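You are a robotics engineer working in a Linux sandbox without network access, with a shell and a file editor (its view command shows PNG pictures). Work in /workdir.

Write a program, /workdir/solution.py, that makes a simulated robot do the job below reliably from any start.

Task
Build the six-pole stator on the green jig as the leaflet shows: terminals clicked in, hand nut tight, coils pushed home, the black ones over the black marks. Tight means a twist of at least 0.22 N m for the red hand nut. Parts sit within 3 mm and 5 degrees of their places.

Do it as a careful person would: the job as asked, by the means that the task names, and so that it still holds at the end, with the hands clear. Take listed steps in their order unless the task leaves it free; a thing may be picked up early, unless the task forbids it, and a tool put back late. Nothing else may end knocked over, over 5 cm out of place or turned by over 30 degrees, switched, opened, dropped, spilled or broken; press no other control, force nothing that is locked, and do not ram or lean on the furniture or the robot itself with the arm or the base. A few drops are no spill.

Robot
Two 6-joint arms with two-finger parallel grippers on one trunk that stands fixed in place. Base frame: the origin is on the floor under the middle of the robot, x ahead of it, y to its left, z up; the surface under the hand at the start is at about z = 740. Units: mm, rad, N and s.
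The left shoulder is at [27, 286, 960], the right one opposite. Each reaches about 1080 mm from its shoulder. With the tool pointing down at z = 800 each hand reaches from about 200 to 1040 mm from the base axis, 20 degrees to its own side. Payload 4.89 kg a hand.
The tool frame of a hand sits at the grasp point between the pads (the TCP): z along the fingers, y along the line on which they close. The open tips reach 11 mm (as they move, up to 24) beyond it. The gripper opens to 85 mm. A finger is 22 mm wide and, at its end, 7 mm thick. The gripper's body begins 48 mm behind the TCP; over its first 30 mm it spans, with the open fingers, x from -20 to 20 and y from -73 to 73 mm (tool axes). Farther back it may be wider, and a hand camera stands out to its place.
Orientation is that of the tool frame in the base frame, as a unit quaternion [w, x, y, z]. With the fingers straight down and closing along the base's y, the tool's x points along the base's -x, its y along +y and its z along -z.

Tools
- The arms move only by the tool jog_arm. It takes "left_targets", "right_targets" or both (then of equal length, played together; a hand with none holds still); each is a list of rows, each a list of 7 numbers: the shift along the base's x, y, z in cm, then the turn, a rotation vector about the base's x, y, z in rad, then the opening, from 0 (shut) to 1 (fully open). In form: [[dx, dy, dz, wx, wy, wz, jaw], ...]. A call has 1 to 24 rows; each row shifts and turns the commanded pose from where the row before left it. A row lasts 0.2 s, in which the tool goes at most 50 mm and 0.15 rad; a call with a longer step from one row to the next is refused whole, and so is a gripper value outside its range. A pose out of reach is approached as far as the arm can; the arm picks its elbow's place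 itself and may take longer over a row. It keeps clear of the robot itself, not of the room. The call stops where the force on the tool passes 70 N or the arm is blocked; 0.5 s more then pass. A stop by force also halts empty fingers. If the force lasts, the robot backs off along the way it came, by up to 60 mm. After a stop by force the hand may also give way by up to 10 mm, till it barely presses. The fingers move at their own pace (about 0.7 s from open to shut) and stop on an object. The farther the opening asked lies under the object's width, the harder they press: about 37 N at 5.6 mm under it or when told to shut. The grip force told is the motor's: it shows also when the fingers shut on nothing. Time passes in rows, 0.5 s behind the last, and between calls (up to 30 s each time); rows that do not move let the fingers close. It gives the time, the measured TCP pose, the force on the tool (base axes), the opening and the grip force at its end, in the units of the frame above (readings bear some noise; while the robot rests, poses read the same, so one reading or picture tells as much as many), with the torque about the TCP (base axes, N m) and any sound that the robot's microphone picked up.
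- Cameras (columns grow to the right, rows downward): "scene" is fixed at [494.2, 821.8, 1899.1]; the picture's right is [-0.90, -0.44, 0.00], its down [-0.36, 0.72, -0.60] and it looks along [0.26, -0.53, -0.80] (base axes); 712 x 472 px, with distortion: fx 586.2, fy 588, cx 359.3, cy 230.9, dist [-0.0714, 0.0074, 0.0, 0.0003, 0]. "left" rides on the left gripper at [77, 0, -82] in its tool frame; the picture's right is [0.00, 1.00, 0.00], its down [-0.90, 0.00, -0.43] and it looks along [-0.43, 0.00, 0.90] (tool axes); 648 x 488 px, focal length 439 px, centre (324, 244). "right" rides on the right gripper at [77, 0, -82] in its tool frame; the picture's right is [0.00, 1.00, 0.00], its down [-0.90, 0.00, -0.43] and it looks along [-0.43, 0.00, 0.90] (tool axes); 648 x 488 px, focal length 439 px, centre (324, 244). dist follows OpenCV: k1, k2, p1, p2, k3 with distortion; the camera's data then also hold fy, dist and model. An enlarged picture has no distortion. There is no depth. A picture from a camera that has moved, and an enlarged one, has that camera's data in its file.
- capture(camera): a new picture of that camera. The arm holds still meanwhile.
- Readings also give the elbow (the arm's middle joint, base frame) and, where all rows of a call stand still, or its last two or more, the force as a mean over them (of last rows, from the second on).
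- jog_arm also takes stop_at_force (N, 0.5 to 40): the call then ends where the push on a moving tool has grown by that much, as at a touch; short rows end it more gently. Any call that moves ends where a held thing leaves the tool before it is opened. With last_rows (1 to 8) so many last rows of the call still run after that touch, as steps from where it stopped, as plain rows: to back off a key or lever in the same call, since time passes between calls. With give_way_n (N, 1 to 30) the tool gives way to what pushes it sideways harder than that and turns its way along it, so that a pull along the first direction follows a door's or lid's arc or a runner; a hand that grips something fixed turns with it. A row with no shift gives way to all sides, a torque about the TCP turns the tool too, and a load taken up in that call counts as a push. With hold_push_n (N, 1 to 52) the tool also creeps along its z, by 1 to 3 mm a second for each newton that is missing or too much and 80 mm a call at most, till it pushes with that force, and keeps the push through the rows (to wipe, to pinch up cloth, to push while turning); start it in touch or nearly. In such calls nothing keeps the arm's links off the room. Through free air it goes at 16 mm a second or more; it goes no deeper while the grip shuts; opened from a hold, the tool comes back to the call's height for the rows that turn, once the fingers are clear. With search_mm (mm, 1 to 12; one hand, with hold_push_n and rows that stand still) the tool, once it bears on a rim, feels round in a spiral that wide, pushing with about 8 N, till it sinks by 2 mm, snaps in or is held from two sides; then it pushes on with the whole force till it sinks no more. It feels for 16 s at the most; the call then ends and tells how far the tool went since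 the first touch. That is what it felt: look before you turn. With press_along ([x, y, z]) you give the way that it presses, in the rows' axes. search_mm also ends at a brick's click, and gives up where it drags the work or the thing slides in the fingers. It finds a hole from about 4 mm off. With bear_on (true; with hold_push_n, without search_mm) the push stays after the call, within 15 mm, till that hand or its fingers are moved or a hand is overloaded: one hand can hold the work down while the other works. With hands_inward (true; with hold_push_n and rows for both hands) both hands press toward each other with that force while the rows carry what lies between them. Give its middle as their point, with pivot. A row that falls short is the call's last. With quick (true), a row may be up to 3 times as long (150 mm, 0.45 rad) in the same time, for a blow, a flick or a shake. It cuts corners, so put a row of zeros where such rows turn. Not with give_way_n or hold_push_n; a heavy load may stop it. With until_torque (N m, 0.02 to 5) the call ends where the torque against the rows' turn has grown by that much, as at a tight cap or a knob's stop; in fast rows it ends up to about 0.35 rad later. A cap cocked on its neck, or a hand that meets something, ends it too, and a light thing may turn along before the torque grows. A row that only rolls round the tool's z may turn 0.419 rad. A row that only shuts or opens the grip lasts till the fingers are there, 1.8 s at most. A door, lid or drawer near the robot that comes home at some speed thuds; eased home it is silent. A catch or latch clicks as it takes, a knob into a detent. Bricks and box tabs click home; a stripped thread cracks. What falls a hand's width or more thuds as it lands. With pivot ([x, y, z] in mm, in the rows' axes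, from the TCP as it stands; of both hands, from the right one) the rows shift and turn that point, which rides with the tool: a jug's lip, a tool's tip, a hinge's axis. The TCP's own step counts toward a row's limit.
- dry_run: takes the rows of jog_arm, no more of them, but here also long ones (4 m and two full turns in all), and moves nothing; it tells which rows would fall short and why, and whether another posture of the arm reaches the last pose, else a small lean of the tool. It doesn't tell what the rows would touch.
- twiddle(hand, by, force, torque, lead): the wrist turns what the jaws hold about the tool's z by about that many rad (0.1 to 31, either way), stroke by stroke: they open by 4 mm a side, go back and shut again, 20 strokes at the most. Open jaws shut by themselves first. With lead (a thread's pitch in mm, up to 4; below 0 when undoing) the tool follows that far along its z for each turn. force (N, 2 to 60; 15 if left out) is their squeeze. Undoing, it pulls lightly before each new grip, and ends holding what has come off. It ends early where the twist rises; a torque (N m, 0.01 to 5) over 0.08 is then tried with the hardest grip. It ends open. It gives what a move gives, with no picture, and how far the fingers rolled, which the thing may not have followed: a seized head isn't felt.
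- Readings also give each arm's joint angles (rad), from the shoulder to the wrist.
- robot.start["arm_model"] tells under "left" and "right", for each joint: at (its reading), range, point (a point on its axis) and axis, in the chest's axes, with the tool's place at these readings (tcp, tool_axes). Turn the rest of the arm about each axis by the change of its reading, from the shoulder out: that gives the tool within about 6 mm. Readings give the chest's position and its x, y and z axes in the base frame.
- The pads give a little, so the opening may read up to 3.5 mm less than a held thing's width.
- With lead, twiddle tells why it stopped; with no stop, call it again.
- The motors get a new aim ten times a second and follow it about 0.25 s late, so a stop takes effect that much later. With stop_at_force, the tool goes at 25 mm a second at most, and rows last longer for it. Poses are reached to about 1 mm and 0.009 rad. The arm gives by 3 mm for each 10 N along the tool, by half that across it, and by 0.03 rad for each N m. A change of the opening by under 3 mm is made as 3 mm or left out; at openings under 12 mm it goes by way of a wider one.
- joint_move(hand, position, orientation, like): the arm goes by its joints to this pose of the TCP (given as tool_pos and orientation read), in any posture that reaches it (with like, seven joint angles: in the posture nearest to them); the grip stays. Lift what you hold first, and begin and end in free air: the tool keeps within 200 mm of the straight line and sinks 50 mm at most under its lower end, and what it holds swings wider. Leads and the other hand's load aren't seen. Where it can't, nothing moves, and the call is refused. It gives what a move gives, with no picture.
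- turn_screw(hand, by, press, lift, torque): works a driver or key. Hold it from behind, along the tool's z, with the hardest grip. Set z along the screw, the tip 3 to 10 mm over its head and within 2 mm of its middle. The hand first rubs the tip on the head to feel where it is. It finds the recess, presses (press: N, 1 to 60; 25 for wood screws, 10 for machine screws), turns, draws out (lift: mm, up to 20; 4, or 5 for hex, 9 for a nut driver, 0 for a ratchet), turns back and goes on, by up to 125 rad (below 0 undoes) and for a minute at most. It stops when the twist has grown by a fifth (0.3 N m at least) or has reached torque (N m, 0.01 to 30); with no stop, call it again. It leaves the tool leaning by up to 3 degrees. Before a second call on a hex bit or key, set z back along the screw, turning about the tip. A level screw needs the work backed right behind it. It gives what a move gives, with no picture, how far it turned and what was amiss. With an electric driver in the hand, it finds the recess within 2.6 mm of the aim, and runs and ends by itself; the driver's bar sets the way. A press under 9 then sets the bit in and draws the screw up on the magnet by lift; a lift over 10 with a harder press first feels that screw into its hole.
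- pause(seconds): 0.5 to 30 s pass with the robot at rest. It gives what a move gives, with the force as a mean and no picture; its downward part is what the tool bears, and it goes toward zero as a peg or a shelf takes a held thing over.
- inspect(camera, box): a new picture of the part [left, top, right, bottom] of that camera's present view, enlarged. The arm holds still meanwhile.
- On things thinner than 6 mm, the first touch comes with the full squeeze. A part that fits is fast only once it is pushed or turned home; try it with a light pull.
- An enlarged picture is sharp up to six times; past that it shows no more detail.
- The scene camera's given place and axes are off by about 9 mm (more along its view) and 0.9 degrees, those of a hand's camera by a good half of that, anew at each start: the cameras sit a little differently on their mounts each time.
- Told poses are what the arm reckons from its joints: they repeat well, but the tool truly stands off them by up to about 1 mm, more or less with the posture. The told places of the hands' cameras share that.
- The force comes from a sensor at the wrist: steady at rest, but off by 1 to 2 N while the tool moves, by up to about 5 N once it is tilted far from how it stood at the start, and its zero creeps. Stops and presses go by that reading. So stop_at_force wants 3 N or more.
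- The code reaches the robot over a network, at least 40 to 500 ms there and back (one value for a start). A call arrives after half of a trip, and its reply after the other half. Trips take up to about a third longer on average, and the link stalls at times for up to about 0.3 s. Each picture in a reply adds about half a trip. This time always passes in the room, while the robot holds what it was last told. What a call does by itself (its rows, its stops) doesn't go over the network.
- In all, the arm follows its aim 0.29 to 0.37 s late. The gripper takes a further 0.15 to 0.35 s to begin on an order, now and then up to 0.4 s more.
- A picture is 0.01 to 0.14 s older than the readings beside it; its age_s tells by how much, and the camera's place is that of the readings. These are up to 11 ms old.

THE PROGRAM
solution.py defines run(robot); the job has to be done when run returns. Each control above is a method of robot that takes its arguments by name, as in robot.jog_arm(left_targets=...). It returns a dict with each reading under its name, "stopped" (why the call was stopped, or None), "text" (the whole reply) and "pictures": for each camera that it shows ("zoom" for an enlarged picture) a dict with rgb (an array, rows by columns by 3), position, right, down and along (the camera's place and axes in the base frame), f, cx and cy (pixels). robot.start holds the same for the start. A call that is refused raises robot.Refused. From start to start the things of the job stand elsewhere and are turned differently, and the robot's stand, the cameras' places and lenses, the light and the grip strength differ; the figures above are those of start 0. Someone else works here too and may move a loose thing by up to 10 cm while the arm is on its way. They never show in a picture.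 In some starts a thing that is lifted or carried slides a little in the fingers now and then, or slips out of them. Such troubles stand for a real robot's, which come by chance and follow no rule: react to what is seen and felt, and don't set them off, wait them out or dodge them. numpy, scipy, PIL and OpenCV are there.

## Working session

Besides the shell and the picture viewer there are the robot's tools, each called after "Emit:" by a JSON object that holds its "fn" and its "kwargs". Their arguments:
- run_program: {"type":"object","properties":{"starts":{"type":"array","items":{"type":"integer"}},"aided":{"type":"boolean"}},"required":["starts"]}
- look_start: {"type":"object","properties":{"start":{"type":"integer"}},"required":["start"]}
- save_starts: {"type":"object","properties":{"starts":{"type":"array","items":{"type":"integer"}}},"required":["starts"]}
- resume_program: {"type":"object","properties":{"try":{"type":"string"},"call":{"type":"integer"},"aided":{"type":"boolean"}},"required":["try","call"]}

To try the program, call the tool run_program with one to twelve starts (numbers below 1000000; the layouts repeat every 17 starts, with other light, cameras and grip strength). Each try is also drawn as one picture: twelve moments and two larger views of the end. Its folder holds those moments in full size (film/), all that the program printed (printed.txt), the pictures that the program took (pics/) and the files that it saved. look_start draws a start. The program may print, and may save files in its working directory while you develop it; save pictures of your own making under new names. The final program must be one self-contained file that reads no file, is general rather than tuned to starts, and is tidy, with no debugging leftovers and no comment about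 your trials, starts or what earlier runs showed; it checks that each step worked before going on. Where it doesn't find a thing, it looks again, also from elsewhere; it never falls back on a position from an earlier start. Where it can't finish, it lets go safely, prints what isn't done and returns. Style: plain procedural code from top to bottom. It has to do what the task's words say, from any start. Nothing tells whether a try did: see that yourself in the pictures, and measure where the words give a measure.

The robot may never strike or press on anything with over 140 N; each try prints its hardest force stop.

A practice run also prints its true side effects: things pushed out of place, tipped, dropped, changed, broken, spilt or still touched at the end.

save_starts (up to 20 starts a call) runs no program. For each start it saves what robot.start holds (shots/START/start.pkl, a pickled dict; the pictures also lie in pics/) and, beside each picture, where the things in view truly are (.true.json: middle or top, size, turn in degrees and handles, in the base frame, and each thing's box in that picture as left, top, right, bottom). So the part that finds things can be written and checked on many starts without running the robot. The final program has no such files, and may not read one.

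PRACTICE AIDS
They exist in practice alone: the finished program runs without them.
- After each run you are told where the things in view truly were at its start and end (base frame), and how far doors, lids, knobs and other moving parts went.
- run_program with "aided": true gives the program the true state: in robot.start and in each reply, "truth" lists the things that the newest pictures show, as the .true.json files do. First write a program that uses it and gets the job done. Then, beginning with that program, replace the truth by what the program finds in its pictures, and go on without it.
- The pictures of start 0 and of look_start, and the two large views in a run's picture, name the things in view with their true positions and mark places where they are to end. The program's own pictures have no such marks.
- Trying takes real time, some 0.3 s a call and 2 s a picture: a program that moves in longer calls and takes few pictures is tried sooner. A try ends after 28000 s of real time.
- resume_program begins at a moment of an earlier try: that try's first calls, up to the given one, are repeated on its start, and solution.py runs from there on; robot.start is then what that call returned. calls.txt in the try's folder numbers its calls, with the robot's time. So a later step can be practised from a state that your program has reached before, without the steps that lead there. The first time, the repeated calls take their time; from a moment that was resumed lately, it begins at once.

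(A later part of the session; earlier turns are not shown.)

```bash
cd /workdir; cat src/f_find.py
```

```text
# ----------------------------------------------------------------------------
# Finding the fixtures and the loose parts. A part is a dict of kind and pose.
# ----------------------------------------------------------------------------

def middle_of(part):
    return place(part["T"], MIDDLES[part["kind"]])


def slabs_of(parts):
    return [piece for part in parts for piece in moved_slabs(SHAPES[part["kind"]]["slabs"], part["T"])]


def jig_slabs():
    return moved_slabs(JIG["slabs"], cell["jig"])


def add_fixture(shape, T):
    cell["fixtures"] += moved_slabs(shape["slabs"], T)


def top_of(piece):
    return place(inverse(piece["back"]), piece["high"])[2]


def ground_under(point):
    """The point of the table, or of a low fixture on it, that lies under this one."""
    tops = [top_of(piece) for piece in cell["fixtures"] if outline_distance(piece, *place(piece["back"], point)[:2]) < 0]
    return np.r_[point[:2], max([cell["table"]] + [top for top in tops if top < cell["table"] + PEDESTAL_HEIGHT + 1])]


def covered(view, slabs, point, margin=1.0):
    """Whether the line of sight through the point, down to the table, meets one of the slabs."""
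    end = point_at(view, project(view, point)[0], cell["table"])
    return hidden(slabs, end[None], view["T"][:3, 3], margin)[0]


def find_fixtures(views):
    """Adds the jig, the leaflet and the racks to the things to keep clear of."""
    add_fixture(JIG, cell["jig"])
    level, flat = pose((0, 0, cell["table"])), (8, 8, 0.5, 0.001, 0.001, 0.05)
    leaflets = []
    for view in views:
        red, green, blue = table_relative(view).transpose(2, 0, 1)
        for point, area in blobs(view, (green > 1.35 * red) & (green > 1.1 * blue), cell["table"] + 44):
            if 600 < area < 5000 and not covered(view, cell["fixtures"], point):
                facing = shifted(level, point * [1, 1, 0]) @ spin(math.atan2(point[1], point[0]))
                guesses = [facing @ spin(a * DEG) @ pose((-22, y, 0)) for a in range(-36, 37, 4) for y in (121, -40)]
                leaflets += seek(view, LEAFLET, guesses, 30, 2.5)[:1]
    leaflets.sort(key=lambda result: -result[0])
    T, share = best_of(fit(views, LEAFLET, T, flat, (8, 5, 3, 2), most=200) for _, T in leaflets[:4])
    if share > 0.35:
        add_fixture(LEAFLET, T)
    racks = [(score, T, view) for view in views
             for score, T in sweep(view, RACK, [level @ spin(a * DEG) for a in range(0, 180, 10)], 3.0, 2)[:6]]
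    for _, T, view in sorted(racks, key=lambda result: -result[0])[:14]:
        if not covered(view, cell["fixtures"], T[:3, 3]):
            T, share = fit(views, RACK, T, flat, (4, 3, 2, 1.2), cell["fixtures"], most=200)
            if share > 0.45:
                add_fixture(RACK, T)


def rest_poses(kind, at, step):
    return [resting(kind, up, a * DEG, at) for up, period in RESTS[kind] for a in np.arange(0, max(period, 1), step)]


def colour_patches(view):
    """For each coloured kind, its pixels and the least and most area that it shows."""
    red, green, blue = table_relative(view).transpose(2, 0, 1)
    hue = (green - blue) / np.maximum(red - blue, 1e-3)
    warm = (red > 1.35 * blue) & (red > 0.2) & (red > green)
    grey = cv2.resize(green, None, fx=0.25, fy=0.25, interpolation=cv2.INTER_AREA)
    around = cv2.resize(cv2.medianBlur(np.clip(100 * grey, 0, 255).astype(np.uint8), 25), green.shape[::-1]) / 100
    copper = warm & (hue > 0.26) & (hue < 0.52)
    return [("plate", warm & (hue > 0.1) & (hue < 0.36) & (red < 2.5 * blue), 600, 2200),
            ("nut", warm & (hue < 0.14), 300, 1600),
            ("copper coil", copper & (red > 2.7 * blue), 70, 900),
            ("black coil", (green < 0.5 * around) & (red < 1.2 * blue) & (green < 1.15 * blue), 130, 1100),
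            ("terminal", warm & (hue > 0.52) & (hue < 0.85) & (red > 1.5 * blue), 50, 230),
            ("rivet", copper, 45, 200)]


def coil_kind(view, T):
    """Tells a coil's kind by the colour of its winding; None if that doesn't show."""
    spots = np.array([(x, 12.7 * y + 6 * z * s, 13.9 * z + 6 * y * s) for x in (-5, 0, 5) for s in (-1, 0, 1)
                      for y, z in ((1, 0), (-1, 0), (0, 1), (0, -1))])
    pixels = project(view, place(T, spots))[0]
    shown = in_frame(view, pixels) & ~hidden(slabs_of([dict(kind="black coil", T=T)]) + view["fingers"],
                                             place(T, spots), view["T"][:3, 3])
    red, green, blue = table_relative(view)[tuple(np.round(pixels[shown]).astype(int).T[::-1])].T
    if np.sum(red > 1.8 * blue) > max(2, 0.3 * len(red)):
        return "copper coil"
    return "black coil" if np.sum((green < 0.6) & (red < 1.3 * blue)) > max(3, 0.6 * len(red)) else None


def parts_in(view, kinds, rigour=1.0):
    """The loose parts of these kinds that a whole view shows, roughly placed. With less rigour, poor fits count too."""
    found = []
    cover = [piece for piece in cell["fixtures"] if top_of(piece) > cell["table"] + 25] + slabs_of(cell["built"])
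    cover += moved_slabs(MARKS, cell["jig"])

    def is_free(point, margin=1.0):
        return (math.dist(point, cell["jig"][:3, 3]) < 600 and in_frame(view, project(view, point)[0], 12)
                and not covered(view, cover + view["fingers"], point, margin))

    def weigh(kind, guesses, least):
        T, share = best_of(fit([view], SHAPES[kind], T, (3, 3, 0.5, 0.01, 0.01, 0.1), (SIZES[kind] / 10 + 0.5, 1.5, 1.0),
                               cover, most=200) for T in guesses)
        kind = coil_kind(view, T) if share > rigour * least and "coil" in kind else kind
        if share > rigour * least and kind:
            found.append(dict(kind=kind, T=T, share=share))
            cover.extend(slabs_of(found[-1:]))

    def sweep_for(kind, up, height, grain, least):
        yaws = range(0, 60, 6) if kind == "pack" else range(0, 1 if up is Z else 180, 10)
        guesses = [resting(kind, up, a * DEG, (cell["table"] + height) * Z) for a in yaws]
        for score, T in sweep(view, SHAPES[kind], guesses, grain, 4)[:12]:
            if score > 0.1 and is_free(place(T, MIDDLES[kind]), 15):
                weigh(kind, [T], least)

    for part in cell["parts"]:
        if is_free(middle_of(part)):
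            weigh(part["kind"], [part["T"]], 0.75)
    for height in (PEDESTAL_HEIGHT, 0) if "pack" in kinds else ():
        sweep_for("pack", Z, height, 3.0, 0.6)
    for kind, mask, least, most in colour_patches(view):
        for point, area in blobs(view, mask, cell["table"] + 14):
            if kind in kinds and least < area < most and is_free(point, 15 if kind == "plate" else 1):
                at = np.r_[point[:2], cell["table"] + PEDESTAL_HEIGHT] if kind == "plate" else ground_under(point)
                results = seek(view, SHAPES[kind], rest_poses(kind, at, 15), 0.5 * SIZES[kind] + 8, max(0.9, SIZES[kind] / 16))
                weigh(kind, [T for _, T in results[:3]], 0.68 if kind == "black coil" else 0.55)
    for up in (Z, X) if "collar" in kinds else ():
        sweep_for("collar", up, 0, 1.5, 0.5 if up is Z else 0.65)
    return found


def overlap(a, b):
    if math.dist(middle_of(a)[:2], middle_of(b)[:2]) < max(9, 0.55 * SIZES[a["kind"]], 0.55 * SIZES[b["kind"]]):
        return True
    return clearance(slabs_of([a]), place(b["T"], POINTS[b["kind"]][::5]), 1.0) < -2.0


def merit(part):
    """A large shape that fits is surer than a small one."""
    return part["share"] + 0.2 * math.log(SIZES[part["kind"]])


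def notice(view, kinds):
    """Enters what the view shows in the list of loose parts, and comes to doubt what it should show but doesn't."""
    seen = parts_in(view, kinds)
    for part in list(seen):
        rivals = [old for old in cell["parts"] if overlap(old, part)]
        if all(merit(part) > merit(old) - 0.15 * (old["kind"] == part["kind"]) for old in rivals):
            forget(*rivals)
            cell["parts"].append(part)
        seen += [old for old in rivals if old["kind"] == part["kind"]]
    for old in list(cell["parts"]):
        if not any(old is part for part in seen) and in_plain_sight(view, middle_of(old), SIZES[old["kind"]]):
            old["share"] -= 0.2
            if old["share"] < 0.35:
                forget(old)


def in_plain_sight(view, point, size):
    pixel, depth = project(view, point)
    return depth < 450 and in_frame(view, pixel, 20 + size * view["f"] / depth) and not covered(view, view["fingers"], point, 10)


def forget(*parts):
    cell["parts"] = [part for part in cell["parts"] if not any(part is gone for gone in parts)]


def survey():
    views = [view_from_above(np.r_[cell["jig"][:2, 3] + spot, cell["table"]]) for spot in OVERVIEW]
    views = [view for view in views if view]
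    find_fixtures(views)
    while views:
        notice(views.pop(0), SHAPES)
    for part in cell["parts"]:
        if part["kind"] in ("pack", "plate"):
            add_fixture(PEDESTAL, pose(np.r_[part["T"][:2, 3], cell["table"]]))


# ----------------------------------------------------------------------------
# Close looks.
# ----------------------------------------------------------------------------

def keyed(views, kind, T):
    """Of the turns that look alike, the one that has the keyway where the views show it."""
    if kind not in ("pack", "plate"):
        return T
    top = pose((0, 0, POINTS[kind][:, 2].max()))
    turns = [T @ spin(a * DEG) for a in range(0, 360, RESTS[kind][0][1])]
    return max(turns, key=lambda P: fit(views, KEYWAY, P @ top, [0.05] * 3 + [0.001] * 3, (0.3,))[1])


def work_slabs():
    return jig_slabs() + slabs_of(cell["built"])


def cover_slabs():
    """What may hide a loose part: the work and the loose parts that are fairly sure."""
    return work_slabs() + slabs_of([part for part in cell["parts"] if part["share"] > 0.7])


def plausible(kind, T):
    """Whether the part, at this pose, stays out of the table and the work."""
    points, work = place(T, POINTS[kind][::3]), work_slabs()
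    depth = -clearance(work, points, 1.0)
    return (points[:, 2].min() > cell["table"] - 4 and depth < 2.5
            and (depth < 0 or share_inside(work, place(T, BODIES[kind])) < 0.35))


def in_sight(part, eye):
    """The share of the part that the work doesn't hide from this eye."""
    points = POINTS[part["kind"]][::len(POINTS[part["kind"]]) // 100]
    return 1 - hidden(work_slabs(), place(part["T"], points) + Z, eye).mean()


def viewpoints(part, first=None):
    """Hands and poses from which the part shows well, best first; given a first one, those that add another side."""
    point, options = middle_of(part), []
    usual = "left" if part["kind"] != "terminal" and reachable("left", pose(point, DOWN), 0.96) else nearer_hand(point)
    for hand in first[:1] if first else HANDS:
        for lean in (0.0, 0.45):
            for swing in (0.0, 0.6, -0.6, 1.3, -1.3, 2.0, -2.0, 2.7, -2.7):
                T = viewing_pose(hand, point, 235, 0.0, lean, swing * (1 if hand == "left" else -1))
                if T is None or place(T, gripper_points(FULL_OPENING))[:, 2].min() < cell["table"] + 60:
                    continue
                eye = camera_pose(hand, T)[:3, 3]
                worth = in_sight(part, eye) - 0.05 * abs(swing) - 0.1 * lean - 0.2 * (hand != usual)
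                if first:
                    worth += 2 * min(0.53, np.linalg.norm(unit(eye - point) - unit(camera_pose(*first)[:3, 3] - point)))
                options.append((worth, hand, T))
    return [option[1:] for option in sorted(options, key=lambda option: -option[0])]


def go_to_view(part, first=None):
    """Takes a hand to a good viewpoint. Returns that, or None if it gets to none."""
    return next((option for option in viewpoints(part, first)[:3] if travel(*option, FULL_OPENING)), None)


def any_poses(kind, middle):
    """Poses about a middle for all ways in which the part can lie, propped up or not."""
    most, step = {"pack": (56, 8), "plate": (60, 10), "nut": (180, 15), "rivet": (180, 15), "terminal": (180, 15)}.get(kind, (90, 15))
    period = 1 if kind in ("rivet", "terminal", "collar") else RESTS[kind][0][1]
    turns = [turn(tilt * DEG * heading(toward)) @ turn(yaw * DEG * Z) for tilt in range(0, most + 1, step)
             for toward in np.linspace(0, 2 * math.pi, 1 + round(300 / step * math.sin(tilt * DEG)), endpoint=False)
             for yaw in range(0, period, 6 if kind == "pack" else 15)]
    return [pose(middle - R @ MIDDLES[kind], R) for R in turns]


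def triangulated(views, kind, T, cover):
    """Fits the pose to the first view, slides it along the line of sight to where the second shows it, and fits both.

    The two cameras' told places disagree a little, so the second is shifted to agree with the first.
    """
    shape, reach = SHAPES[kind], (1.2, 0.7, 0.4, 0.3)
    sight = turn_between(Z, unit(place(T, MIDDLES[kind]) - views[0]["T"][:3, 3]))
    T, share = fit(views[:1], shape, T, (2, 2, SIZES[kind] / 15, 0.07, 0.07, 0.1), (1.8, *reach), cover, sight, 300)
    if len(views) < 2 or share < 0.4:
        return T, share
    first, second = [unit(place(T, MIDDLES[kind]) - view["T"][:3, 3]) for view in views]
    across = unit(np.cross(first, second))
    axes = np.array([first, across, np.cross(first, across)]).T
    guesses = [P for P in (shifted(T, first * along) for along in range(-22, 23)) if plausible(kind, P)]
    guesses = [shifted(P, across * aside) for P in guesses for aside in (-1, 0, 1)]
    for _, P in seek(views[1], shape, guesses, 0.4, 0.6, cover, axes[:, 2])[:1] if guesses else ():
        P = fit(views[1:], shape, P, (3, 1, 0.01, 0.003, 0.003, 0.003), reach, cover, axes, 300)[0]
        aside = across * ((P - T)[:3, 3] @ across)
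        agreed = dict(views[1], T=shifted(views[1]["T"], -aside))
        return fit([views[0], agreed], shape, shifted(P, -aside), (2, 2, 2, 0.1, 0.1, 0.1), reach, cover)
    return T, 0.0


def pose_in(views, kind, guesses, cover, tries):
    """The pose near one of the guesses that best fits the views, and how well. The first guess is always tried."""
    results = seek(views[0], SHAPES[kind], guesses, 9, SIZES[kind] / 25, cover)
    fits = [triangulated(views, kind, T, cover) for T in guesses[:1] + [T for _, T in results[:tries]]]
    return best_of((T, share) for T, share in fits if plausible(kind, T))


def settled(kind, T):
    """The pose made to rest on the ground if it nearly does, and how much higher the part was seen."""
    middle = place(T, MIDDLES[kind])
    if kind in ("rivet", "terminal", "collar"):
        T = T @ spin(math.atan2(T[2, 1], T[2, 0]))
    for up, _ in RESTS[kind]:
        if T[2, :3] @ up > math.cos(4 * DEG):
            R = turn_between(T[:3, :3] @ up, Z) @ T[:3, :3]
            T = pose(middle - R @ MIDDLES[kind], R)
    rise = place(T, POINTS[kind])[:, 2].min() - ground_under(middle)[2]
    return (shifted(T, -rise * Z), rise) if -4.0 < rise < 2.0 else (T, 0.0)


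def examine(part):
    """Looks at a part from two sides. Returns it with its true pose, or None if it isn't there."""
    kind, point, guesses = part["kind"], middle_of(part), [part["T"]]
    first = go_to_view(part)
    if first is None:
        forget(part)
        return None
    notice(look(first[0]), SHAPES)
    part = min([old for old in cell["parts"] if old["kind"] == kind and math.dist(middle_of(old), point) < 30] or [part],
               key=lambda old: math.dist(middle_of(old), point))
    forget(part)
    point = middle_of(part)
    views = [look(first[0], point, SIZES[kind] + 10)]
    if go_to_view(part, first):
        views.append(look(first[0], point, SIZES[kind] + 10))
    floor = np.r_[point[:2], place(part["T"], POINTS[kind])[:, 2].min()]
    guesses += [part["T"]] + rest_poses(kind, floor, 4 if kind == "pack" else 10)
    T, share = pose_in(views, kind, guesses, cover_slabs(), 4)
    if share < 0.72:
        T, share = best_of([(T, share), pose_in(views, kind, any_poses(kind, point), cover_slabs(), 14)])
    if share < 0.55:
        return None
    T, rise = settled(kind, keyed(views, kind, T))
    part = dict(kind="coil" in kind and coil_kind(views[0], T) or kind, T=T, rise=rise, share=1.0)
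    forget(*[old for old in cell["parts"] if old["share"] < 0.8 and overlap(old, part)])
    cell["parts"].append(part)
    return part if part["kind"] == kind else None


# ----------------------------------------------------------------------------
# Finding a part that has fallen on or by the work, by comparing three views
# with those that were taken from the same places after the last step.
# ----------------------------------------------------------------------------

def views_of_work():
    """A view, or None, from each of three sides."""
    poses = [viewing_pose("left", cell["jig"][:3, 3], 280, roll) for roll in (-2.1, 0.0, 2.1)]
    return [look("left") if T is not None and travel("left", T, FULL_OPENING) else None for T in poses]


def change_map(view, earlier):
    """For each pixel, from -1 to 1, how surely it shows something else than in the earlier view; shadows count little."""
    size = view["rgb"].shape[1::-1]
    here = np.float32(rectangle(0.2, 0.8, 0.2, 0.8) * size)
    there = np.float32(project(earlier, [point_at(view, pixel, cell["table"] + 25) for pixel in here])[0])
    old = cv2.warpPerspective(smooth_image(earlier), cv2.getPerspectiveTransform(there, here), size, borderMode=cv2.BORDER_REPLICATE)
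    old, new = np.log(old + 10), np.log(smooth_image(view) + 10)
    old += np.median(new[::5, ::5] - old[::5, ::5], axis=(0, 1))
    change = new - np.clip(new, cv2.erode(old, None), cv2.dilate(old, None))
    light = change.mean(2)
    return np.clip(np.ptp(change, axis=2) / 0.07 + np.maximum(light / 0.12, -light / 0.25) - 1, -1, 1)


def cells_of(chart, points):
    """Flat indices of the chart's cells that the points fall into, and their depths."""
    pixels, depth = project(chart, points)
    rows, columns = chart["change"].shape
    return np.clip(pixels[..., 1], 0, rows - 1).astype(int) * columns + np.clip(pixels[..., 0], 0, columns - 1).astype(int), depth


def shown_cells(chart, points):
    """The cell that shows each point; the blank first one for those that are hidden."""
    cells, depth = cells_of(chart, points)
    return cells * ((depth < chart["depth"][cells] + 0.5) & (points[..., 2] > cell["table"] - 1))


def change_chart(view, earlier, kind, grain):
    """The change map in cells of this grain, with a blank rim, and how far off the work is in each cell.

    A part hardly shows against a built one of its own kind, so no change there tells nothing.
    """
    scale = seek_scale(view, cell["jig"][:3, 3], grain)
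    change = np.pad(cv2.resize(change_map(view, earlier), None, fx=scale, fy=scale, interpolation=cv2.INTER_AREA), 1)
    chart = dict(T=view["T"], f=view["f"] * scale, centre=(view["centre"] + 0.5) * scale + 1, change=change)
    rays = (np.argwhere(np.ones(change.shape))[:, ::-1] + 0.5 - chart["centre"]) / chart["f"]
    behind_fingers = hidden(view["fingers"], place(view["T"], 300 * np.c_[rays, np.ones(len(rays))]), view["T"][:3, 3], 1.5)
    chart["depth"] = np.where(behind_fingers, 0.0, 1e4)
    np.minimum.at(chart["depth"], *cells_of(chart, body_points(work_slabs(), 0.7 * grain)))
    for part in cell["built"]:
        if part["kind"] == kind:
            cells = shown_cells(chart, body_points(slabs_of([part]), 0.7 * grain))
            change.flat[cells] = np.maximum(change.flat[cells], 0)
    return chart


def changed_places(charts, size):
    """Up to three places about the jig where the charts agree that something of this size has come or gone."""
    steps = np.arange(-150, 150, 3.0)
    points = np.stack(np.meshgrid(steps, steps, np.arange(2, 100, 3.0)), -1) + np.r_[cell["jig"][:2, 3], cell["table"]]
    votes = np.array([chart["change"].flat[shown_cells(chart, points)] for chart in charts])
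    weight = gaussian_filter(np.maximum(votes.sum(0), 0) ** 3 * (votes.min(0) > -0.5), size / 6, mode="constant")
    places = []
    while len(places) < 3 and weight.max() > 0.02:
        places.append(points.reshape(-1, 3)[weight.argmax()])
        weight[np.linalg.norm((points - places[-1]) * (1, 1, 0.5), axis=-1) < 1.2 * size + 10] = 0
    return places


def outline_scores(charts, kind, turns, middles):
    """For each turn and middle, how much more changed than unchanged area the part covers in the charts."""
    points = (BODIES[kind] - MIDDLES[kind]) @ turns.transpose(0, 2, 1) + middles[:, None]
    total = 0
    for chart in charts:
        cells = np.sort(shown_cells(chart, points), axis=1)
        total = total + (chart["change"].flat[cells] * (np.diff(cells, prepend=0) > 0)).sum(1)
    return total


def poses_by_outline(charts, kind, middle):
    """Poses near a middle at which the part best covers what has changed, as (score, pose), best first."""
    chance, size, batches = np.random.default_rng(0), SIZES[kind], round(0.4 * SIZES[kind])
    turns = np.resize([T[:3, :3] for T in any_poses(kind, middle)], (batches, 500, 3, 3))
    middles = middle + chance.normal(size=(batches, 500, 3)) * (1 + size / 8) * (1, 1, 2)
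    scores = np.concatenate([outline_scores(charts, kind, *batch) for batch in zip(turns, middles)])
    results = []
    for k in np.argsort(-scores)[:24]:
        R, point = turns.reshape(-1, 3, 3)[k], middles.reshape(-1, 3)[k]
        for spread in np.geomspace(1, 0.12, 10):
            steps = chance.normal(size=(24, 6)) * np.linspace(0, spread, 24)[:, None]
            near = Rotation.from_rotvec(steps[:, :3] * 4 / size).as_matrix() @ R, point + steps[:, 3:] * (2 + size / 8)
            score = outline_scores(charts, kind, *near)
            R, point = near[0][score.argmax()], near[1][score.argmax()]
        results.append((score.max(), pose(point - R @ MIDDLES[kind], R)))
    return sorted(results, key=lambda result: -result[0])


def poses_by_edges(views, kind, middle):
    """The poses about a middle, ranked by how well their edges show in all of the views."""
    totals = {T[:3, :3].tobytes(): [0.0, T] for T in any_poses(kind, middle)}
    for view in views:
        for score, T in seek(view, SHAPES[kind], [T for _, T in totals.values()], 3 + SIZES[kind] / 10,
                             max(0.8, SIZES[kind] / 18), work_slabs()):
            totals[T[:3, :3].tobytes()][0] += score
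    return [T for _, T in sorted(totals.values(), key=lambda result: -result[0])]


def stray_at(views, charts, kind, middle):
    """The pose near a changed place that best fits both outline and edges, and how well."""
    def refined(guesses):
        for T in guesses:
            T, share = fit(views, SHAPES[kind], T, (3, 3, 3, 0.15, 0.15, 0.15), (3.5, 2.5, 1.8, 1.2, 0.8, 0.6), work_slabs(), most=300)
            score = outline_scores(charts, kind, T[None, :3, :3], place(T, MIDDLES[kind])[None])[0]
            yield T, share * np.clip(score / max(outlines[0][0], 40), 0, 1) * (1 if plausible(kind, T) else 0.5)

    outlines = poses_by_outline(charts, kind, middle)
    best = best_of(refined([T for _, T in outlines[:6]] + poses_by_edges(views, kind, place(outlines[0][1], MIDDLES[kind]))[:10]))
    return best_of([best, *refined([shifted(best[0], rise * Z) for rise in (-6, -3, 0, 3, 6)])])


def strays_in(pairs, kind):
    """Likely poses, best first, of a part that shows in the views and not in the earlier ones paired with them."""
    charts = [change_chart(view, earlier, kind, 1.3 * SPACINGS[kind]) for view, earlier in pairs]
    fits = [stray_at([view for view, _ in pairs], charts, kind, middle) for middle in changed_places(charts, SIZES[kind])]
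    return [T for T, worth in sorted(fits, key=lambda result: -result[1]) if worth > 0.2]


def stray_on_work(kind):
    """Looks for a part that lies, in whatever way, on or by the work. Returns it, or None."""
    pairs = [(view, earlier) for view, earlier in zip(views_of_work(), cell["record"]) if view and earlier]
    for T in strays_in(pairs, kind) if pairs else ():
        part = examine(dict(kind=kind, T=T))
        if part:
            return part
    return None


# ----------------------------------------------------------------------------
# Searching for a part that was moved, dropped or overlooked.
# ----------------------------------------------------------------------------

def vantage_points(lead):
    """Point, distance, lean and swing of the views to take in search of a part: about a lead, or all over the table."""
    if lead is not None:
        lead = np.r_[lead[:2], cell["table"]]
        return ([(lead, 330, 0.0, 0.0), (lead, 280, 0.5, 0.7), (lead, 280, 0.5, -0.7)]
                + [(lead + 140 * way, 330, 0.0, 0.0) for way in headings(45, 90)])
    middle = np.r_[cell["jig"][:2, 3], cell["table"]]
    return ([(middle + (x, y, 0), 390, 0.0, 0.0) for x, y in OVERVIEW]
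            + [(middle + (x * side, y, 0), 300, 0.3, 0.5 * side) for y, side in zip(range(470, -600, -170), [1, -1] * 4)
               for x in (-260, -90, 80, 250)])


def hunches(view, kind):
    """What may be a part of this kind that leans on something, and so fits no resting pose well."""
    found = [part for part in parts_in(view, [kind], 0.45) if part["kind"] == kind]
    found = [part for part in found if not any(overlap(old, part) for old in cell["parts"] if old["share"] > 0.7)]
    return sorted(found, key=lambda part: -part["share"])[:2]


def search(kind, lead=None):
    """Looks until it has found a further part of this kind. Returns it, or None."""
    known = [middle_of(part) for part in cell["parts"] if part["kind"] == kind]
    by_jig = lead is not None and math.dist(lead[:2], cell["jig"][:2, 3]) < 130
    doubtful = []
    for count, vantage in enumerate(vantage_points(lead)):
        part = stray_on_work(kind) if count == (0 if by_jig else 3) else None
        if part:
            return part
        view = view_from_above(*vantage)
        if view:
            notice(view, SHAPES)
            doubtful += hunches(view, kind)
        candidates = sorted((part for part in cell["parts"] if part["kind"] == kind), key=lambda part: -part["share"])
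        if count % 4 == 2:
            candidates, doubtful = candidates + sorted(doubtful, key=lambda part: -part["share"])[:3], []
        for part in candidates:
            if all(math.dist(middle_of(part), old) > 12 for old in known):
                known.append(middle_of(part))
                part = examine(part)
                if part:
                    return part
    return None


def find_part(kind):
    """The next part of this kind, looked at closely; one that has gone astray comes first. None if there is none."""
    lead, cell["lead"] = cell["lead"], None
    part = None if lead is None else search(kind, lead) or search(kind)
    for _ in range(8):
        known = [part for part in cell["parts"] if part["kind"] == kind]
        if part or not known:
            break
        part = examine(max(known, key=lambda part: part["share"]))
    return part or search(kind)
```

```bash
cd /workdir; cat src/g_plan.py src/h_handle.py
```

```text
# ----------------------------------------------------------------------------
# Choosing how to hold a part. A grip is the tool's pose in the part's frame.
# ----------------------------------------------------------------------------

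def grips(uses, point, width, axes, approaches, asides, depths, cost=0.0):
    """Grips that close along the axes. Approach 0 comes from above; the tips pass the point by a depth."""
    family = []
    for axis in axes:
        for angle in approaches:
            along = turn(angle * DEG * axis) @ (-Z if abs(axis[2]) < 0.5 else -X)
            across = np.cross(axis, along)
            for aside in asides:
                for rank, depth in enumerate(depths):
                    tcp = point + aside * across + (depth - tip_reach(width - 2)) * along
                    family.append(dict(uses=uses, G=pose(tcp, np.array([across, axis, along]).T), width=width,
                                       cost=cost + abs(aside) / 8 + rank / 2))
    return family


def corner_grips(heights, width, axis, up, depth, cost):
    """Slanted grips that pinch a low thing, at these heights on its axis, with the pads' lowest corners."""
    family = []
    for height, side, angle in itertools.product(heights, (1, -1), (25, -25, 40, -40, 50, -50, 58, -58, 65, -65)):
        along = turn(angle * DEG * axis) @ -up
        across = np.cross(side * axis, along)
        tcp = height * Z - depth * up + 11 * np.sign(across @ up) * across - tip_reach(width - 2) * along
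        family.append(dict(uses="shift", G=pose(tcp, np.array([across, side * axis, along]).T), width=width, cost=cost))
    return family


def headings(first, step):
    return [heading(a * DEG) for a in range(first, 360, step)]


def spins(step):
    return np.array([spin(a * DEG) for a in range(0, 360, step)])


ALL_ROUND, SLIGHT, SIDEWAYS = range(0, 360, 15), (0, 15, -15, 30, -30), range(45, 316, 15)
RIVET_UP = RESTS["rivet"][1][0]
COIL_GRIPS = (grips("build shift", 0 * Z, 26.9, [Y], SLIGHT, [0], [4, -2])
              + grips("shift", 0 * Z, 26.9, [Y], ALL_ROUND, [0, 8, -8, 15, -15], [2, -5], 0.5)
              + grips("shift", 0 * Z, 20.0, [X], ALL_ROUND, [0, 8, -8, 16, -16], [2, -3, -7], 0.5)
              + grips("shift", 0 * Z, 29.0, [Z], ALL_ROUND, [0, 8, -8, 15, -15], [2, -4], 1.0))
GRIPS = {
    "pack": (grips("build shift", 2.3 * Z, 64.6, headings(30, 60), [0], [0], [3.0])
             + grips("build shift", 2.3 * Z, 64.6, headings(30, 60), [0], [0], [1.6], 2.0)),
    "rivet": (grips("build shift", 22 * Z, 9.4, [Y], (*SLIGHT, 45, -45), [0, 5, -5], [3.5, 2.5])
              + grips("take", 22 * Z, 9.4, [Y], [0], [0], [3.5])
              + grips("give", 12 * Z, 5.0, [Y], (81.5, -81.5), [7, -7], [2.6, 2.0])
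              + grips("shift", 9 * Z, 5.0, [Y], (81.5, -81.5), [0, 6, -6], [2.2], 1.0)
              + grips("shift", 22 * Z, 9.4, [Y], (81.5, -81.5), [0, 8, -8], [3.5], 1.0)
              + grips("shift", 12 * Z, 24.0, [Z, -Z], (0, 15, 30), [0, 7, -7], [2.0], 2.5)
              + corner_grips((6, 14), 5.0, Y, RIVET_UP, 2.0, 1.5) + corner_grips([22], 9.4, Y, RIVET_UP, 3.7, 1.5)),
    "plate": (grips("build shift", 3 * Z, 55.0, headings(0, 15), [0], [0], [2.2])
              + grips("shift", 3 * Z, 55.0, headings(0, 30), SLIGHT[1:], [7, -7], [1.2], 1.0)
              + corner_grips([3], 55.0, X, Z, 2.0, 2.0)),
    "terminal": (grips("build take", 15 * Z, 8.8, [Y], [0], [0], [4.0])
                 + grips("give", -1.8 * Z, 8.8, [Y], (90, -90), [0], [3.6, 2.8])
                 + grips("shift", 12 * Z, 8.8, [Y], SIDEWAYS, [0, 8, -8, 14, -14], [3.6, 2.4])
                 + grips("shift", 9.5 * Z, 19.0, [Z, -Z], (0, 15, 30), [0, 7.5, -7.5], [3.0, 2.0], 1.5)
                 + corner_grips((7, 12, 17), 8.8, Y, X, 3.5, 1.0) + corner_grips([9.5], 19.0, Z, X, 3.5, 2.0)),
    "collar": (grips("build shift", 14 * Z, 32.0, [Y], SLIGHT, [0], [4, 1])
               + grips("shift", 10 * Z, 32.0, [Y], ALL_ROUND, [0, 8, -8], [4, 1], 0.5)),
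    "nut": (grips("build shift", 14 * Z, 35.4, [heading(30 * DEG)], [0], [0], [4, 1])
            + grips("shift", 14 * Z, 35.4, [heading(30 * DEG)], ALL_ROUND, [0, 5, -5], [5, 2], 0.5)
            + grips("shift", 14 * Z, 37.0, [X], ALL_ROUND, [0, 5, -5], [5, 2], 0.5)
            + grips("shift", 14 * Z, 14.0, [Z, -Z], (0, 15, 30, 45), [0, 5, -5], [-11.5], 1.5)),
    "black coil": COIL_GRIPS,
    "copper coil": COIL_GRIPS,
}

# The turns that leave a part as it was.
HALF_TURNS = np.array([np.eye(4)] + [pose(R=turn(math.pi * axis)) for axis in (X, Y, Z)])
SYMMETRIES = {"pack": spins(360), "rivet": spins(15), "plate": spins(360), "terminal": spins(15), "collar": spins(15),
              "nut": spins(60), "black coil": HALF_TURNS, "copper coil": HALF_TURNS}

# The sides up, best first, with which a part may be set down to be gripped anew.
SET_DOWN = {"pack": [Z], "rivet": [RIVET_UP], "plate": [Z], "terminal": [X], "collar": [Z, X], "nut": [Z, Y, -Z],
            "black coil": [Z, Y, X], "copper coil": [Z, Y, X]}
HOVER = 30.0


def grips_for(kind, use):
    return sorted((grip for grip in GRIPS[kind] if use in grip["uses"]), key=lambda grip: grip["cost"])


def surroundings(part=None, care=2.0):
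    """The slabs of what is fixed or built, those of the other loose parts, and how far to keep from the latter."""
    return cell["fixtures"] + slabs_of(cell["built"]), slabs_of([old for old in cell["parts"] if old is not part]), care


def room_among(around, points):
    """By how much the points keep clear of the surroundings; zero or less if they don't."""
    fixed, loose, care = around
    room = clearance(fixed, points, 6.0) - 0.5 if points[:, 2].min() > cell["table"] + 0.4 else 0.0
    return room and min(room, clearance(loose, points, 8.0) - care)


def swept(points, back):
    """The points at several places on the way back, and on the way up from there."""
    return np.vstack([points + by for by in (0.15 * back, 0.35 * back, 0.65 * back, back, back + 20 * Z, back + 45 * Z)])


def access(kind, grip, T, around, taking):
    """An opening and a way back with which the gripper gets to and from a part at this pose, and their cost; or None.

    The way is straight up. To take a part, it may also run along the tool or level, away from the jig.
    """
    tool, width, body = T @ grip["G"], grip["width"], place(T, POINTS[kind][::4])
    outward = unit((place(T, MIDDLES[kind]) - cell["jig"][:3, 3]) * [1, 1, 0])
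    backs = [HOVER * Z] + [-45 * tool[:3, 2], 35 * outward + 3 * Z] * taking
    shut_room = room_among(around, place(tool, gripper_points(width - 2)))
    for opening, narrow in ((min(FULL_OPENING, width + 13), 0.0), (width + 6, 0.7)) if shut_room > 0 else ():
        wide = place(tool, gripper_points(opening))
        for rank, back in enumerate(backs) if room_among(around, wide) > 0 else ():
            points = np.vstack([wide, swept(wide, back)])
            room = min(shut_room, room_among(around, points))
            if room > 0 and clearance(SHAPES[kind]["slabs"], place(inverse(T), points), 1.0) > 0.3:
                if not taking or clearance(work_slabs(), swept(body, back), 1.0) > min(-1.0, clearance(work_slabs(), body) - 0.5):
                    return dict(opening=opening, back=back, cost=max(0.0, 3 - room) / 3 + narrow + 0.3 * rank)
    return None


def suits(kind, grip):
    """Whether the fingers, as they close, meet the part at the grip's width and not before."""
    if "suits" not in grip:
        gaps = [clearance(SHAPES[kind]["slabs"], place(grip["G"], gripper_points(grip["width"] + by)), 1.0) for by in (1, -3)]
        grip["suits"] = gaps[0] > -0.3 and gaps[1] < 0.3
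    return grip["suits"]


def tried_in_vain(tools):
    """For each of the tool's poses, how often one much like it has failed in this step."""
    return sum((np.linalg.norm(tools[..., :3, 3] - T[:3, 3], axis=-1) < 6) & (np.abs(tools[..., :3, 1] @ T[:3, 1]) > 0.95)
               for T in cell["failed"])


def best_hold(hand, kind, grip, poses, around, most, taking=False, bound=99.0):
    """Of these poses of a part, the one at which the hand holds it best by this grip, leaning by most degrees; or None."""
    tools = poses @ grip["G"]
    tilt = np.arccos(np.clip(-tools[:, 2, 2], -1, 1)) / DEG
    stretch, roll, _ = posture(hand, tools)
    costs = tilt / 15 + np.abs(roll) / 6 + np.maximum(stretch - 0.95, 0) * 25 + 3 * tried_in_vain(tools)
    best, possible = None, (tilt < most) & reachable(hand, tools, roll_limit=ROLL_LIMIT - 0.1)
    for k in np.argsort(costs):
        if costs[k] > (best["cost"] if best else bound) - 0.2:
            break
        hold = possible[k] and access(kind, grip, poses[k], around, taking)
        if hold and (best is None or hold["cost"] + costs[k] < best["cost"]):
            best = dict(hold, hand=hand, grip=grip, T=poses[k], cost=hold["cost"] + costs[k])
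    return best


def best_move(part, use, targets, around):
    """The best pair of holds that takes the part from where it is to one of the target poses, or None."""
    kind, most, best, least = part["kind"], 50 if use == "build" else 67, None, 99.0
    for grip, hand in itertools.product(grips_for(kind, use), HANDS):
        cost = grip["cost"] + 0.4 * (hand != "left")
        if cost < least and suits(kind, grip):
            start = best_hold(hand, kind, grip, part["T"] @ SYMMETRIES[kind], around, most, True, least - cost)
            end = start and best_hold(hand, kind, grip, targets, around, most, False, least - cost - start["cost"])
            if end and cost + start["cost"] + end["cost"] < least:
                best, least = (start, end), cost + start["cost"] + end["cost"]
    return best


def release_poses(step):
    return cell["jig"] @ step["seat"] @ pose(step["way"] * step["release"]) @ SYMMETRIES[step["kind"]]


def meeting_pose(giver, give, take):
    """Where a part is held for the handover: ahead of the robot, with both tools leaning down toward it."""
    a, b = give["G"][:3, 2], take["G"][:3, 2]
    up, leftward = -unit(a + b), unit(a - b) * (1 if giver == "right" else -1)
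    return pose((cell["jig"][0, 3] - 170, 0, cell["table"] + 110), np.array([np.cross(leftward, up), leftward, up]))


def best_handover(part, targets, around):
    """Holds for one hand to pick the part up, and for the other to take it over and to seat it; or None."""
    kind, options = part["kind"], []
    for giver in HANDS:
        for take in grips_for(kind, "take"):
            end = best_hold(other(giver), kind, take, targets, around, 10)
            for give in grips_for(kind, "give") if end else ():
                start = suits(kind, give) and best_hold(giver, kind, give, part["T"] @ SYMMETRIES[kind], around, 25, True)
                meeting = meeting_pose(giver, give, take)
                for turned_take in (take["G"], spin(math.pi) @ take["G"]) if start else ():
                    if reachable(giver, meeting @ give["G"]) and reachable(other(giver), meeting @ turned_take):
                        camera_below = (meeting @ turned_take)[2, 0] < 0
                        cost = give["cost"] + start["cost"] + end["cost"] + 2 * camera_below + (giver == "left")
                        options.append((cost, start, dict(T=meeting, grip=dict(take, G=turned_take)), end))
    return min(options, key=lambda option: option[0])[1:] if options else None


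def free_spot(part):
    """A clear spot of the table, before the jig, that both hands reach."""
    fixed, loose, _ = surroundings(part)
    spots = [np.r_[cell["jig"][:2, 3] + (x, y), cell["table"]] for x in (-150, -180, -210) for y in range(-240, 121, 30)]
    spots = [spot for spot in spots if all(reachable(hand, pose(spot + 20 * Z, DOWN), 0.93) for hand in HANDS)]
    return max(spots, key=lambda spot: clearance(fixed + loose, spot[None] + 8 * Z, 85.0) - 0.05 * abs(spot[1]))


def set_down_poses(kind, up, spot):
    return np.concatenate([resting(kind, up, a * DEG, spot + 0.8 * Z) @ SYMMETRIES[kind] for a in range(0, 360, 30)])


def best_shift(part, around, sides):
    """Holds that set the part down at a free spot, with the first of these sides up that can be; or None."""
    kind, spot = part["kind"], free_spot(part)
    for up in sides:
        holds = best_move(part, "shift", set_down_poses(kind, up, spot), around)
        if holds:
            return holds
    return None


def pushing_pose(points, way, R, opening):
    """The pose, turned thus, at which the shut fingertips, or one of the open ones, are low and just behind these points."""
    tips = gripper_points(opening)
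    tips = tips[(tips[:, 2] > tip_reach(opening) - 16) & (tips[:, 1] > -20)] @ R.T
    rise = points[:, 2].min() + 2.0 - tips[:, 2].min()
    low = tips[tips[:, 2] + rise < max(points[:, 2].mean() + 2, points[:, 2].min() + 5)]
    shift = (points.mean(0) - low.mean(0)) * [1, 1, 0] + rise * Z
    return pose(shift + way * ((points @ way).min() - ((low + shift) @ way).max() - 2), R)


def pushes(points, fixed):
    """Cost, tool pose, shift and opening for each push that would bring a part with these points farther into the open."""
    walls = [piece for piece in fixed if top_of(piece) > points[:, 2].min() + 3]
    touch = min(-1.0, clearance(walls, points) - 0.5)
    for angle, length in itertools.product(range(0, 360, 15), (42, 24)):
        way = heading(angle * DEG)
        if clearance(walls, np.vstack([points + way * d + Z for d in range(4, length, 4)]), 1.0) > touch:
            gain = clearance(walls, swept(points + way * length, HOVER * Z), 25.0)
            outward = np.cross(way, Z) * np.sign(np.cross(way, Z) @ (points.mean(0) - cell["jig"][:3, 3]))
            for tilt, toward in [(0, angle)] + list(itertools.product((20, 35, 47, 55, 63, 69), range(0, 360, 30))):
                for roll, opening in itertools.product(range(0, 360, 90), (0.0, FULL_OPENING)):
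                    R = turn(toward * DEG * Z) @ turn(tilt * DEG * Y) @ DOWN @ turn(roll * DEG * Z)
                    T = pushing_pose(points, way, R, opening)
                    cost = tilt / 15 + opening / 100 - gain / 4 - length / 50 + 3 * tried_in_vain(T)
                    for aside in (0, 8):
                        yield cost + aside / 4, shifted(T, aside * outward), way * length, opening


def best_nudge(part):
    """How to push a part that can't be gripped where it lies; or None."""
    around = surroundings(part, 0.0)
    for _, T, push, opening in sorted(pushes(place(part["T"], POINTS[part["kind"]][::4]), around[0]), key=lambda option: option[0]):
        hands = [hand for hand in HANDS if reachable(hand, np.array([T, shifted(T, push)])).all()]
        body, back = place(T, gripper_points(opening)), -45 * T[:3, 2]
        if (hands and all(room_among(around, body + s * push) > 0.5 for s in np.linspace(0, 1, 7))
                and all(room_among(around, swept(body + by, back)) > 0 for by in (0, push))
                and clearance(slabs_of([part]), np.vstack([body, swept(body, back)]), 1.0) > 0.3):
            return dict(hand=hands[0], T=T, push=push, opening=opening, back=back)
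    return None


def plan(part, step):
    """What to do with the part ("build", "shift" or "nudge") and how; or None twice."""
    targets = release_poses(step)
    for around in (surroundings(part), surroundings(part, -3.0)):
        holds = best_move(part, "build", targets, around) or best_handover(part, targets, around)
        if holds:
            return "build", holds
        holds = best_shift(part, around, SET_DOWN[part["kind"]])
        if holds:
            return "shift", holds
    push = best_nudge(part)
    return push and "nudge", push


# ----------------------------------------------------------------------------
# Picking up, handing over and setting down. A hold names a hand, its grip,
# the opening that it needs and the pose T of the part.
# ----------------------------------------------------------------------------

def holding(hold):
    width = hold["grip"]["width"]
    return arms[hold["hand"]]["hold"] is not None and width - 5.5 < opening_of(hold["hand"]) < width + 3


def grasp(hold):
    arms[hold["hand"]]["hold"] = hold
    set_opening(hold["hand"], hold["grip"]["width"] - 10)
    return holding(hold)


def release(hand, opening):
    arms[hand]["hold"] = None
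    set_opening(hand, opening)


def feel_to(hand, waypoints, force=5.0, step=1.5):
    """Moves slowly until it feels this force. Returns how far it stays short of the last waypoint."""
    way = unit((waypoints[-1] - (waypoints[-2] if len(waypoints) > 1 else arms[hand]["aim"]))[:3, 3])
    jog(hand, waypoints, step=step, stop_at_force=force)
    return (waypoints[-1] - tool_pose(hand))[:3, 3] @ way


def last_look(hand, kind, T):
    """The part's pose as the hand sees it from close by, unless the work hides it; None if it has gone."""
    view = look(hand, place(T, MIDDLES[kind]), SIZES[kind] + 6)
    sync(hand)
    if in_sight(dict(kind=kind, T=T), view["T"][:3, 3]) < 0.5:
        return T
    T, share = best_of(fit([view], SHAPES[kind], T, (2, 2, 0.3, 0.003, 0.003, 0.05), reach, cover_slabs())
                       for reach in ((0.9, 0.6, 0.4, 0.3), (2.0, 1.2, 0.7, 0.4, 0.3)))
    return T if share > 0.5 else None


def let_go(hold):
    release(hold["hand"], hold["opening"])
    move_by(hold["hand"], hold["back"])
    sync(hold["hand"])


def lift(hold):
    """Grips what lies between the fingers and lifts it. Lets go of it, where it was, if that fails."""
    hand, start = hold["hand"], arms[hold["hand"]]["aim"]
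    if grasp(hold) and feel_to(hand, [shifted(start, hold["back"])], 15.0, 5.0) < 5 and holding(hold):
        return True
    if arms[hand]["hold"] and gap(start, arms[hand]["aim"])[0] > 1:
        feel_to(hand, [start], step=2.0)
    let_go(hold)
    return False


def pick_up(part, hold):
    """Comes down on the part, grips and lifts it. Returns whether the hand holds it."""
    hand, G, back = hold["hand"], hold["grip"]["G"], hold["back"]
    T = shifted(hold["T"], 0.5 * part["rise"] * Z)
    forget(part)
    cell["lead"] = middle_of(part)
    cell["failed"].append(T @ G)
    T = last_look(hand, part["kind"], T) if travel(hand, shifted(T @ G, back), hold["opening"]) else None
    if T is None:
        return False
    short = feel_to(hand, [shifted(T @ G, 0.75 * back), T @ G], step=2.0)
    if short > 2.5:
        let_go(hold)
        return False
    if cell["reply"]["stopped"]:
        move_by(hand, 0.8 * unit(back))
    if not lift(hold):
        return False
    cell.update(lead=None, failed=cell["failed"][:-1])
    return True


def nudge(part, push):
    """Pushes a part, which can't be gripped where it lies, with the fingertips."""
    hand, T, back = push["hand"], push["T"], push["back"]
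    forget(part)
    cell["lead"] = middle_of(part) + push["push"]
    cell["failed"].append(T)
    if travel(hand, shifted(T, back), push["opening"]):
        if feel_to(hand, [T], 4.0, 2.0) < 4:
            feel_to(hand, [shifted(arms[hand]["aim"], push["push"] + 0.5 * Z)], 10.0, 2.0)
        feel_to(hand, [shifted(arms[hand]["aim"], back)], 15.0, 5.0)


def held_pose(view, kind, G):
    """Where the view shows the part in the fingers, and how well; it may have slid or swung between the pads."""
    def fitted(T, reach):
        return fit([view], SHAPES[kind], T, (2.0, 0.4, 1.5, 0.02, 0.08, 0.03), reach, work_slabs(), view["tool"][:3, :3])

    T, fine = view["tool"] @ inverse(G), (0.9, 0.6, 0.4, 0.3)
    best = best_of(fitted(T, reach) for reach in (fine, (2.0, 1.2, *fine[1:])))
    pads = view["tool"] @ pose((0, 0, tip_reach(opening_of(view["hand"])) - 3))
    for enough, span, slides, swings in ((0.88, 3, range(-2, 4), [0]), (0.85, 12, range(0, 16), [0]),
                                         (0.8, 12, range(0, 14, 2), range(-50, 51, 4))):
        if best[1] < enough:
            guesses = [pads @ pose((0, 0, z), turn(a * DEG * Y)) @ inverse(pads) @ T for a in swings for z in slides]
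            results = seek(view, SHAPES[kind], guesses, span, min(0.45, SIZES[kind] / 25), work_slabs(), pads[:3, 2])
            rival = best_of(fitted(P, fine) for _, P in results[:6])
            best = rival if rival[1] > best[1] + 0.06 else best
    return best


def true_grip(hold, kind):
    """Looks at the part in the fingers. Returns the grip as it is, or None if the part doesn't show there."""
    hand, G = hold["hand"], hold["grip"]["G"]
    view = look(hand, place(tool_pose(hand) @ inverse(G), MIDDLES[kind]), SIZES[kind] + 8)
    T, share = held_pose(view, kind, G)
    return inverse(T) @ view["tool"] if share > 0.5 else None


def set_down(kind, hold):
    """Carries the part to the hold's pose on the table and lets it go, unless it is lost on the way."""
    hand, G = hold["hand"], hold["grip"]["G"]
    if not travel(hand, shifted(hold["T"] @ G, HOVER * Z)) or not arms[hand]["hold"]:
        return
    seen = true_grip(hold, kind)
    T = hold["T"] @ G
    if seen is not None and gap(seen, G)[1] < 0.3 and reachable(hand, hold["T"] @ seen):
        T = hold["T"] @ seen
    sync(hand)
    feel_to(hand, [shifted(T, (HOVER - 8) * Z), shifted(T, (-1.0 if seen is not None else -8.0) * Z)], 4.0, 2.0)
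    if arms[hand]["hold"]:
        let_go(hold)
        cell["parts"].append(dict(kind=kind, T=hold["T"], share=1.01))


def free_hands(kind):
    """Sets down what a hand still holds: on a side on which it rests or, failing that, as it hangs in the upright hand."""
    for hand in HANDS:
        for up in SET_DOWN[kind] + [Z]:
            hold = arms[hand]["hold"]
            end = hold and best_hold(hand, kind, hold["grip"], set_down_poses(kind, up, free_spot(None)), surroundings(None, -3.0), 67)
            if end:
                set_down(kind, end)
        if arms[hand]["hold"]:
            spot = free_spot(None)
            if travel(hand, pose(spot + 100 * Z, DOWN)):
                feel_to(hand, [pose(spot + 15 * Z, DOWN)], 4.0, 2.5)
                release(hand, opening_of(hand) + 13)
                move_by(hand, HOVER * Z)
                cell["lead"] = spot


def hand_over(kind, give, meeting, take):
    """Passes the part from one hand to the other. Returns whether the other has it."""
    giver, taker = give["hand"], take["hand"]
    T, G = meeting["T"], meeting["grip"]["G"]
    arrived = travel(giver, T @ give["grip"]["G"])
    held = true_grip(give, kind) if arrived and holding(give) else None
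    if held is None:
        return False
    T = tool_pose(giver) @ inverse(held)
    if not travel(taker, T @ G @ pose((0, 0, -60)), take["grip"]["width"] + 12) or not holding(give):
        return False
    fingers = finger_slabs(tool_pose(giver), opening_of(giver))
    for distance in (24, 10):
        jog(taker, [T @ G @ pose((0, 0, -distance))], step=10.0, rest=2)
        view = look(taker, place(T, MIDDLES[kind]), 18)
        guesses = [P for _, P in seek(view, SHAPES[kind], [T], 4, 0.3, fingers, T[:3, 2])]
        T, share = best_of(fit([view], SHAPES[kind], P, (1.5, 1.5, 1.5, 0.02, 0.02, 0.02), cover=fingers) for P in guesses + [T])
        sync(taker)
    taken = share > 0.5 and holding(give) and feel_to(taker, [T @ G @ pose((0, 0, -6)), T @ G]) < 2.0
    taken = taken and grasp(take)
    if taken:
        release(giver, give["grip"]["width"] + 10)
        move_by(giver, -50 * tool_pose(giver)[:3, 2])
    else:
        release(taker, take["grip"]["width"] + 12)
        move_by(taker, -60 * tool_pose(taker)[:3, 2])
    return taken
```

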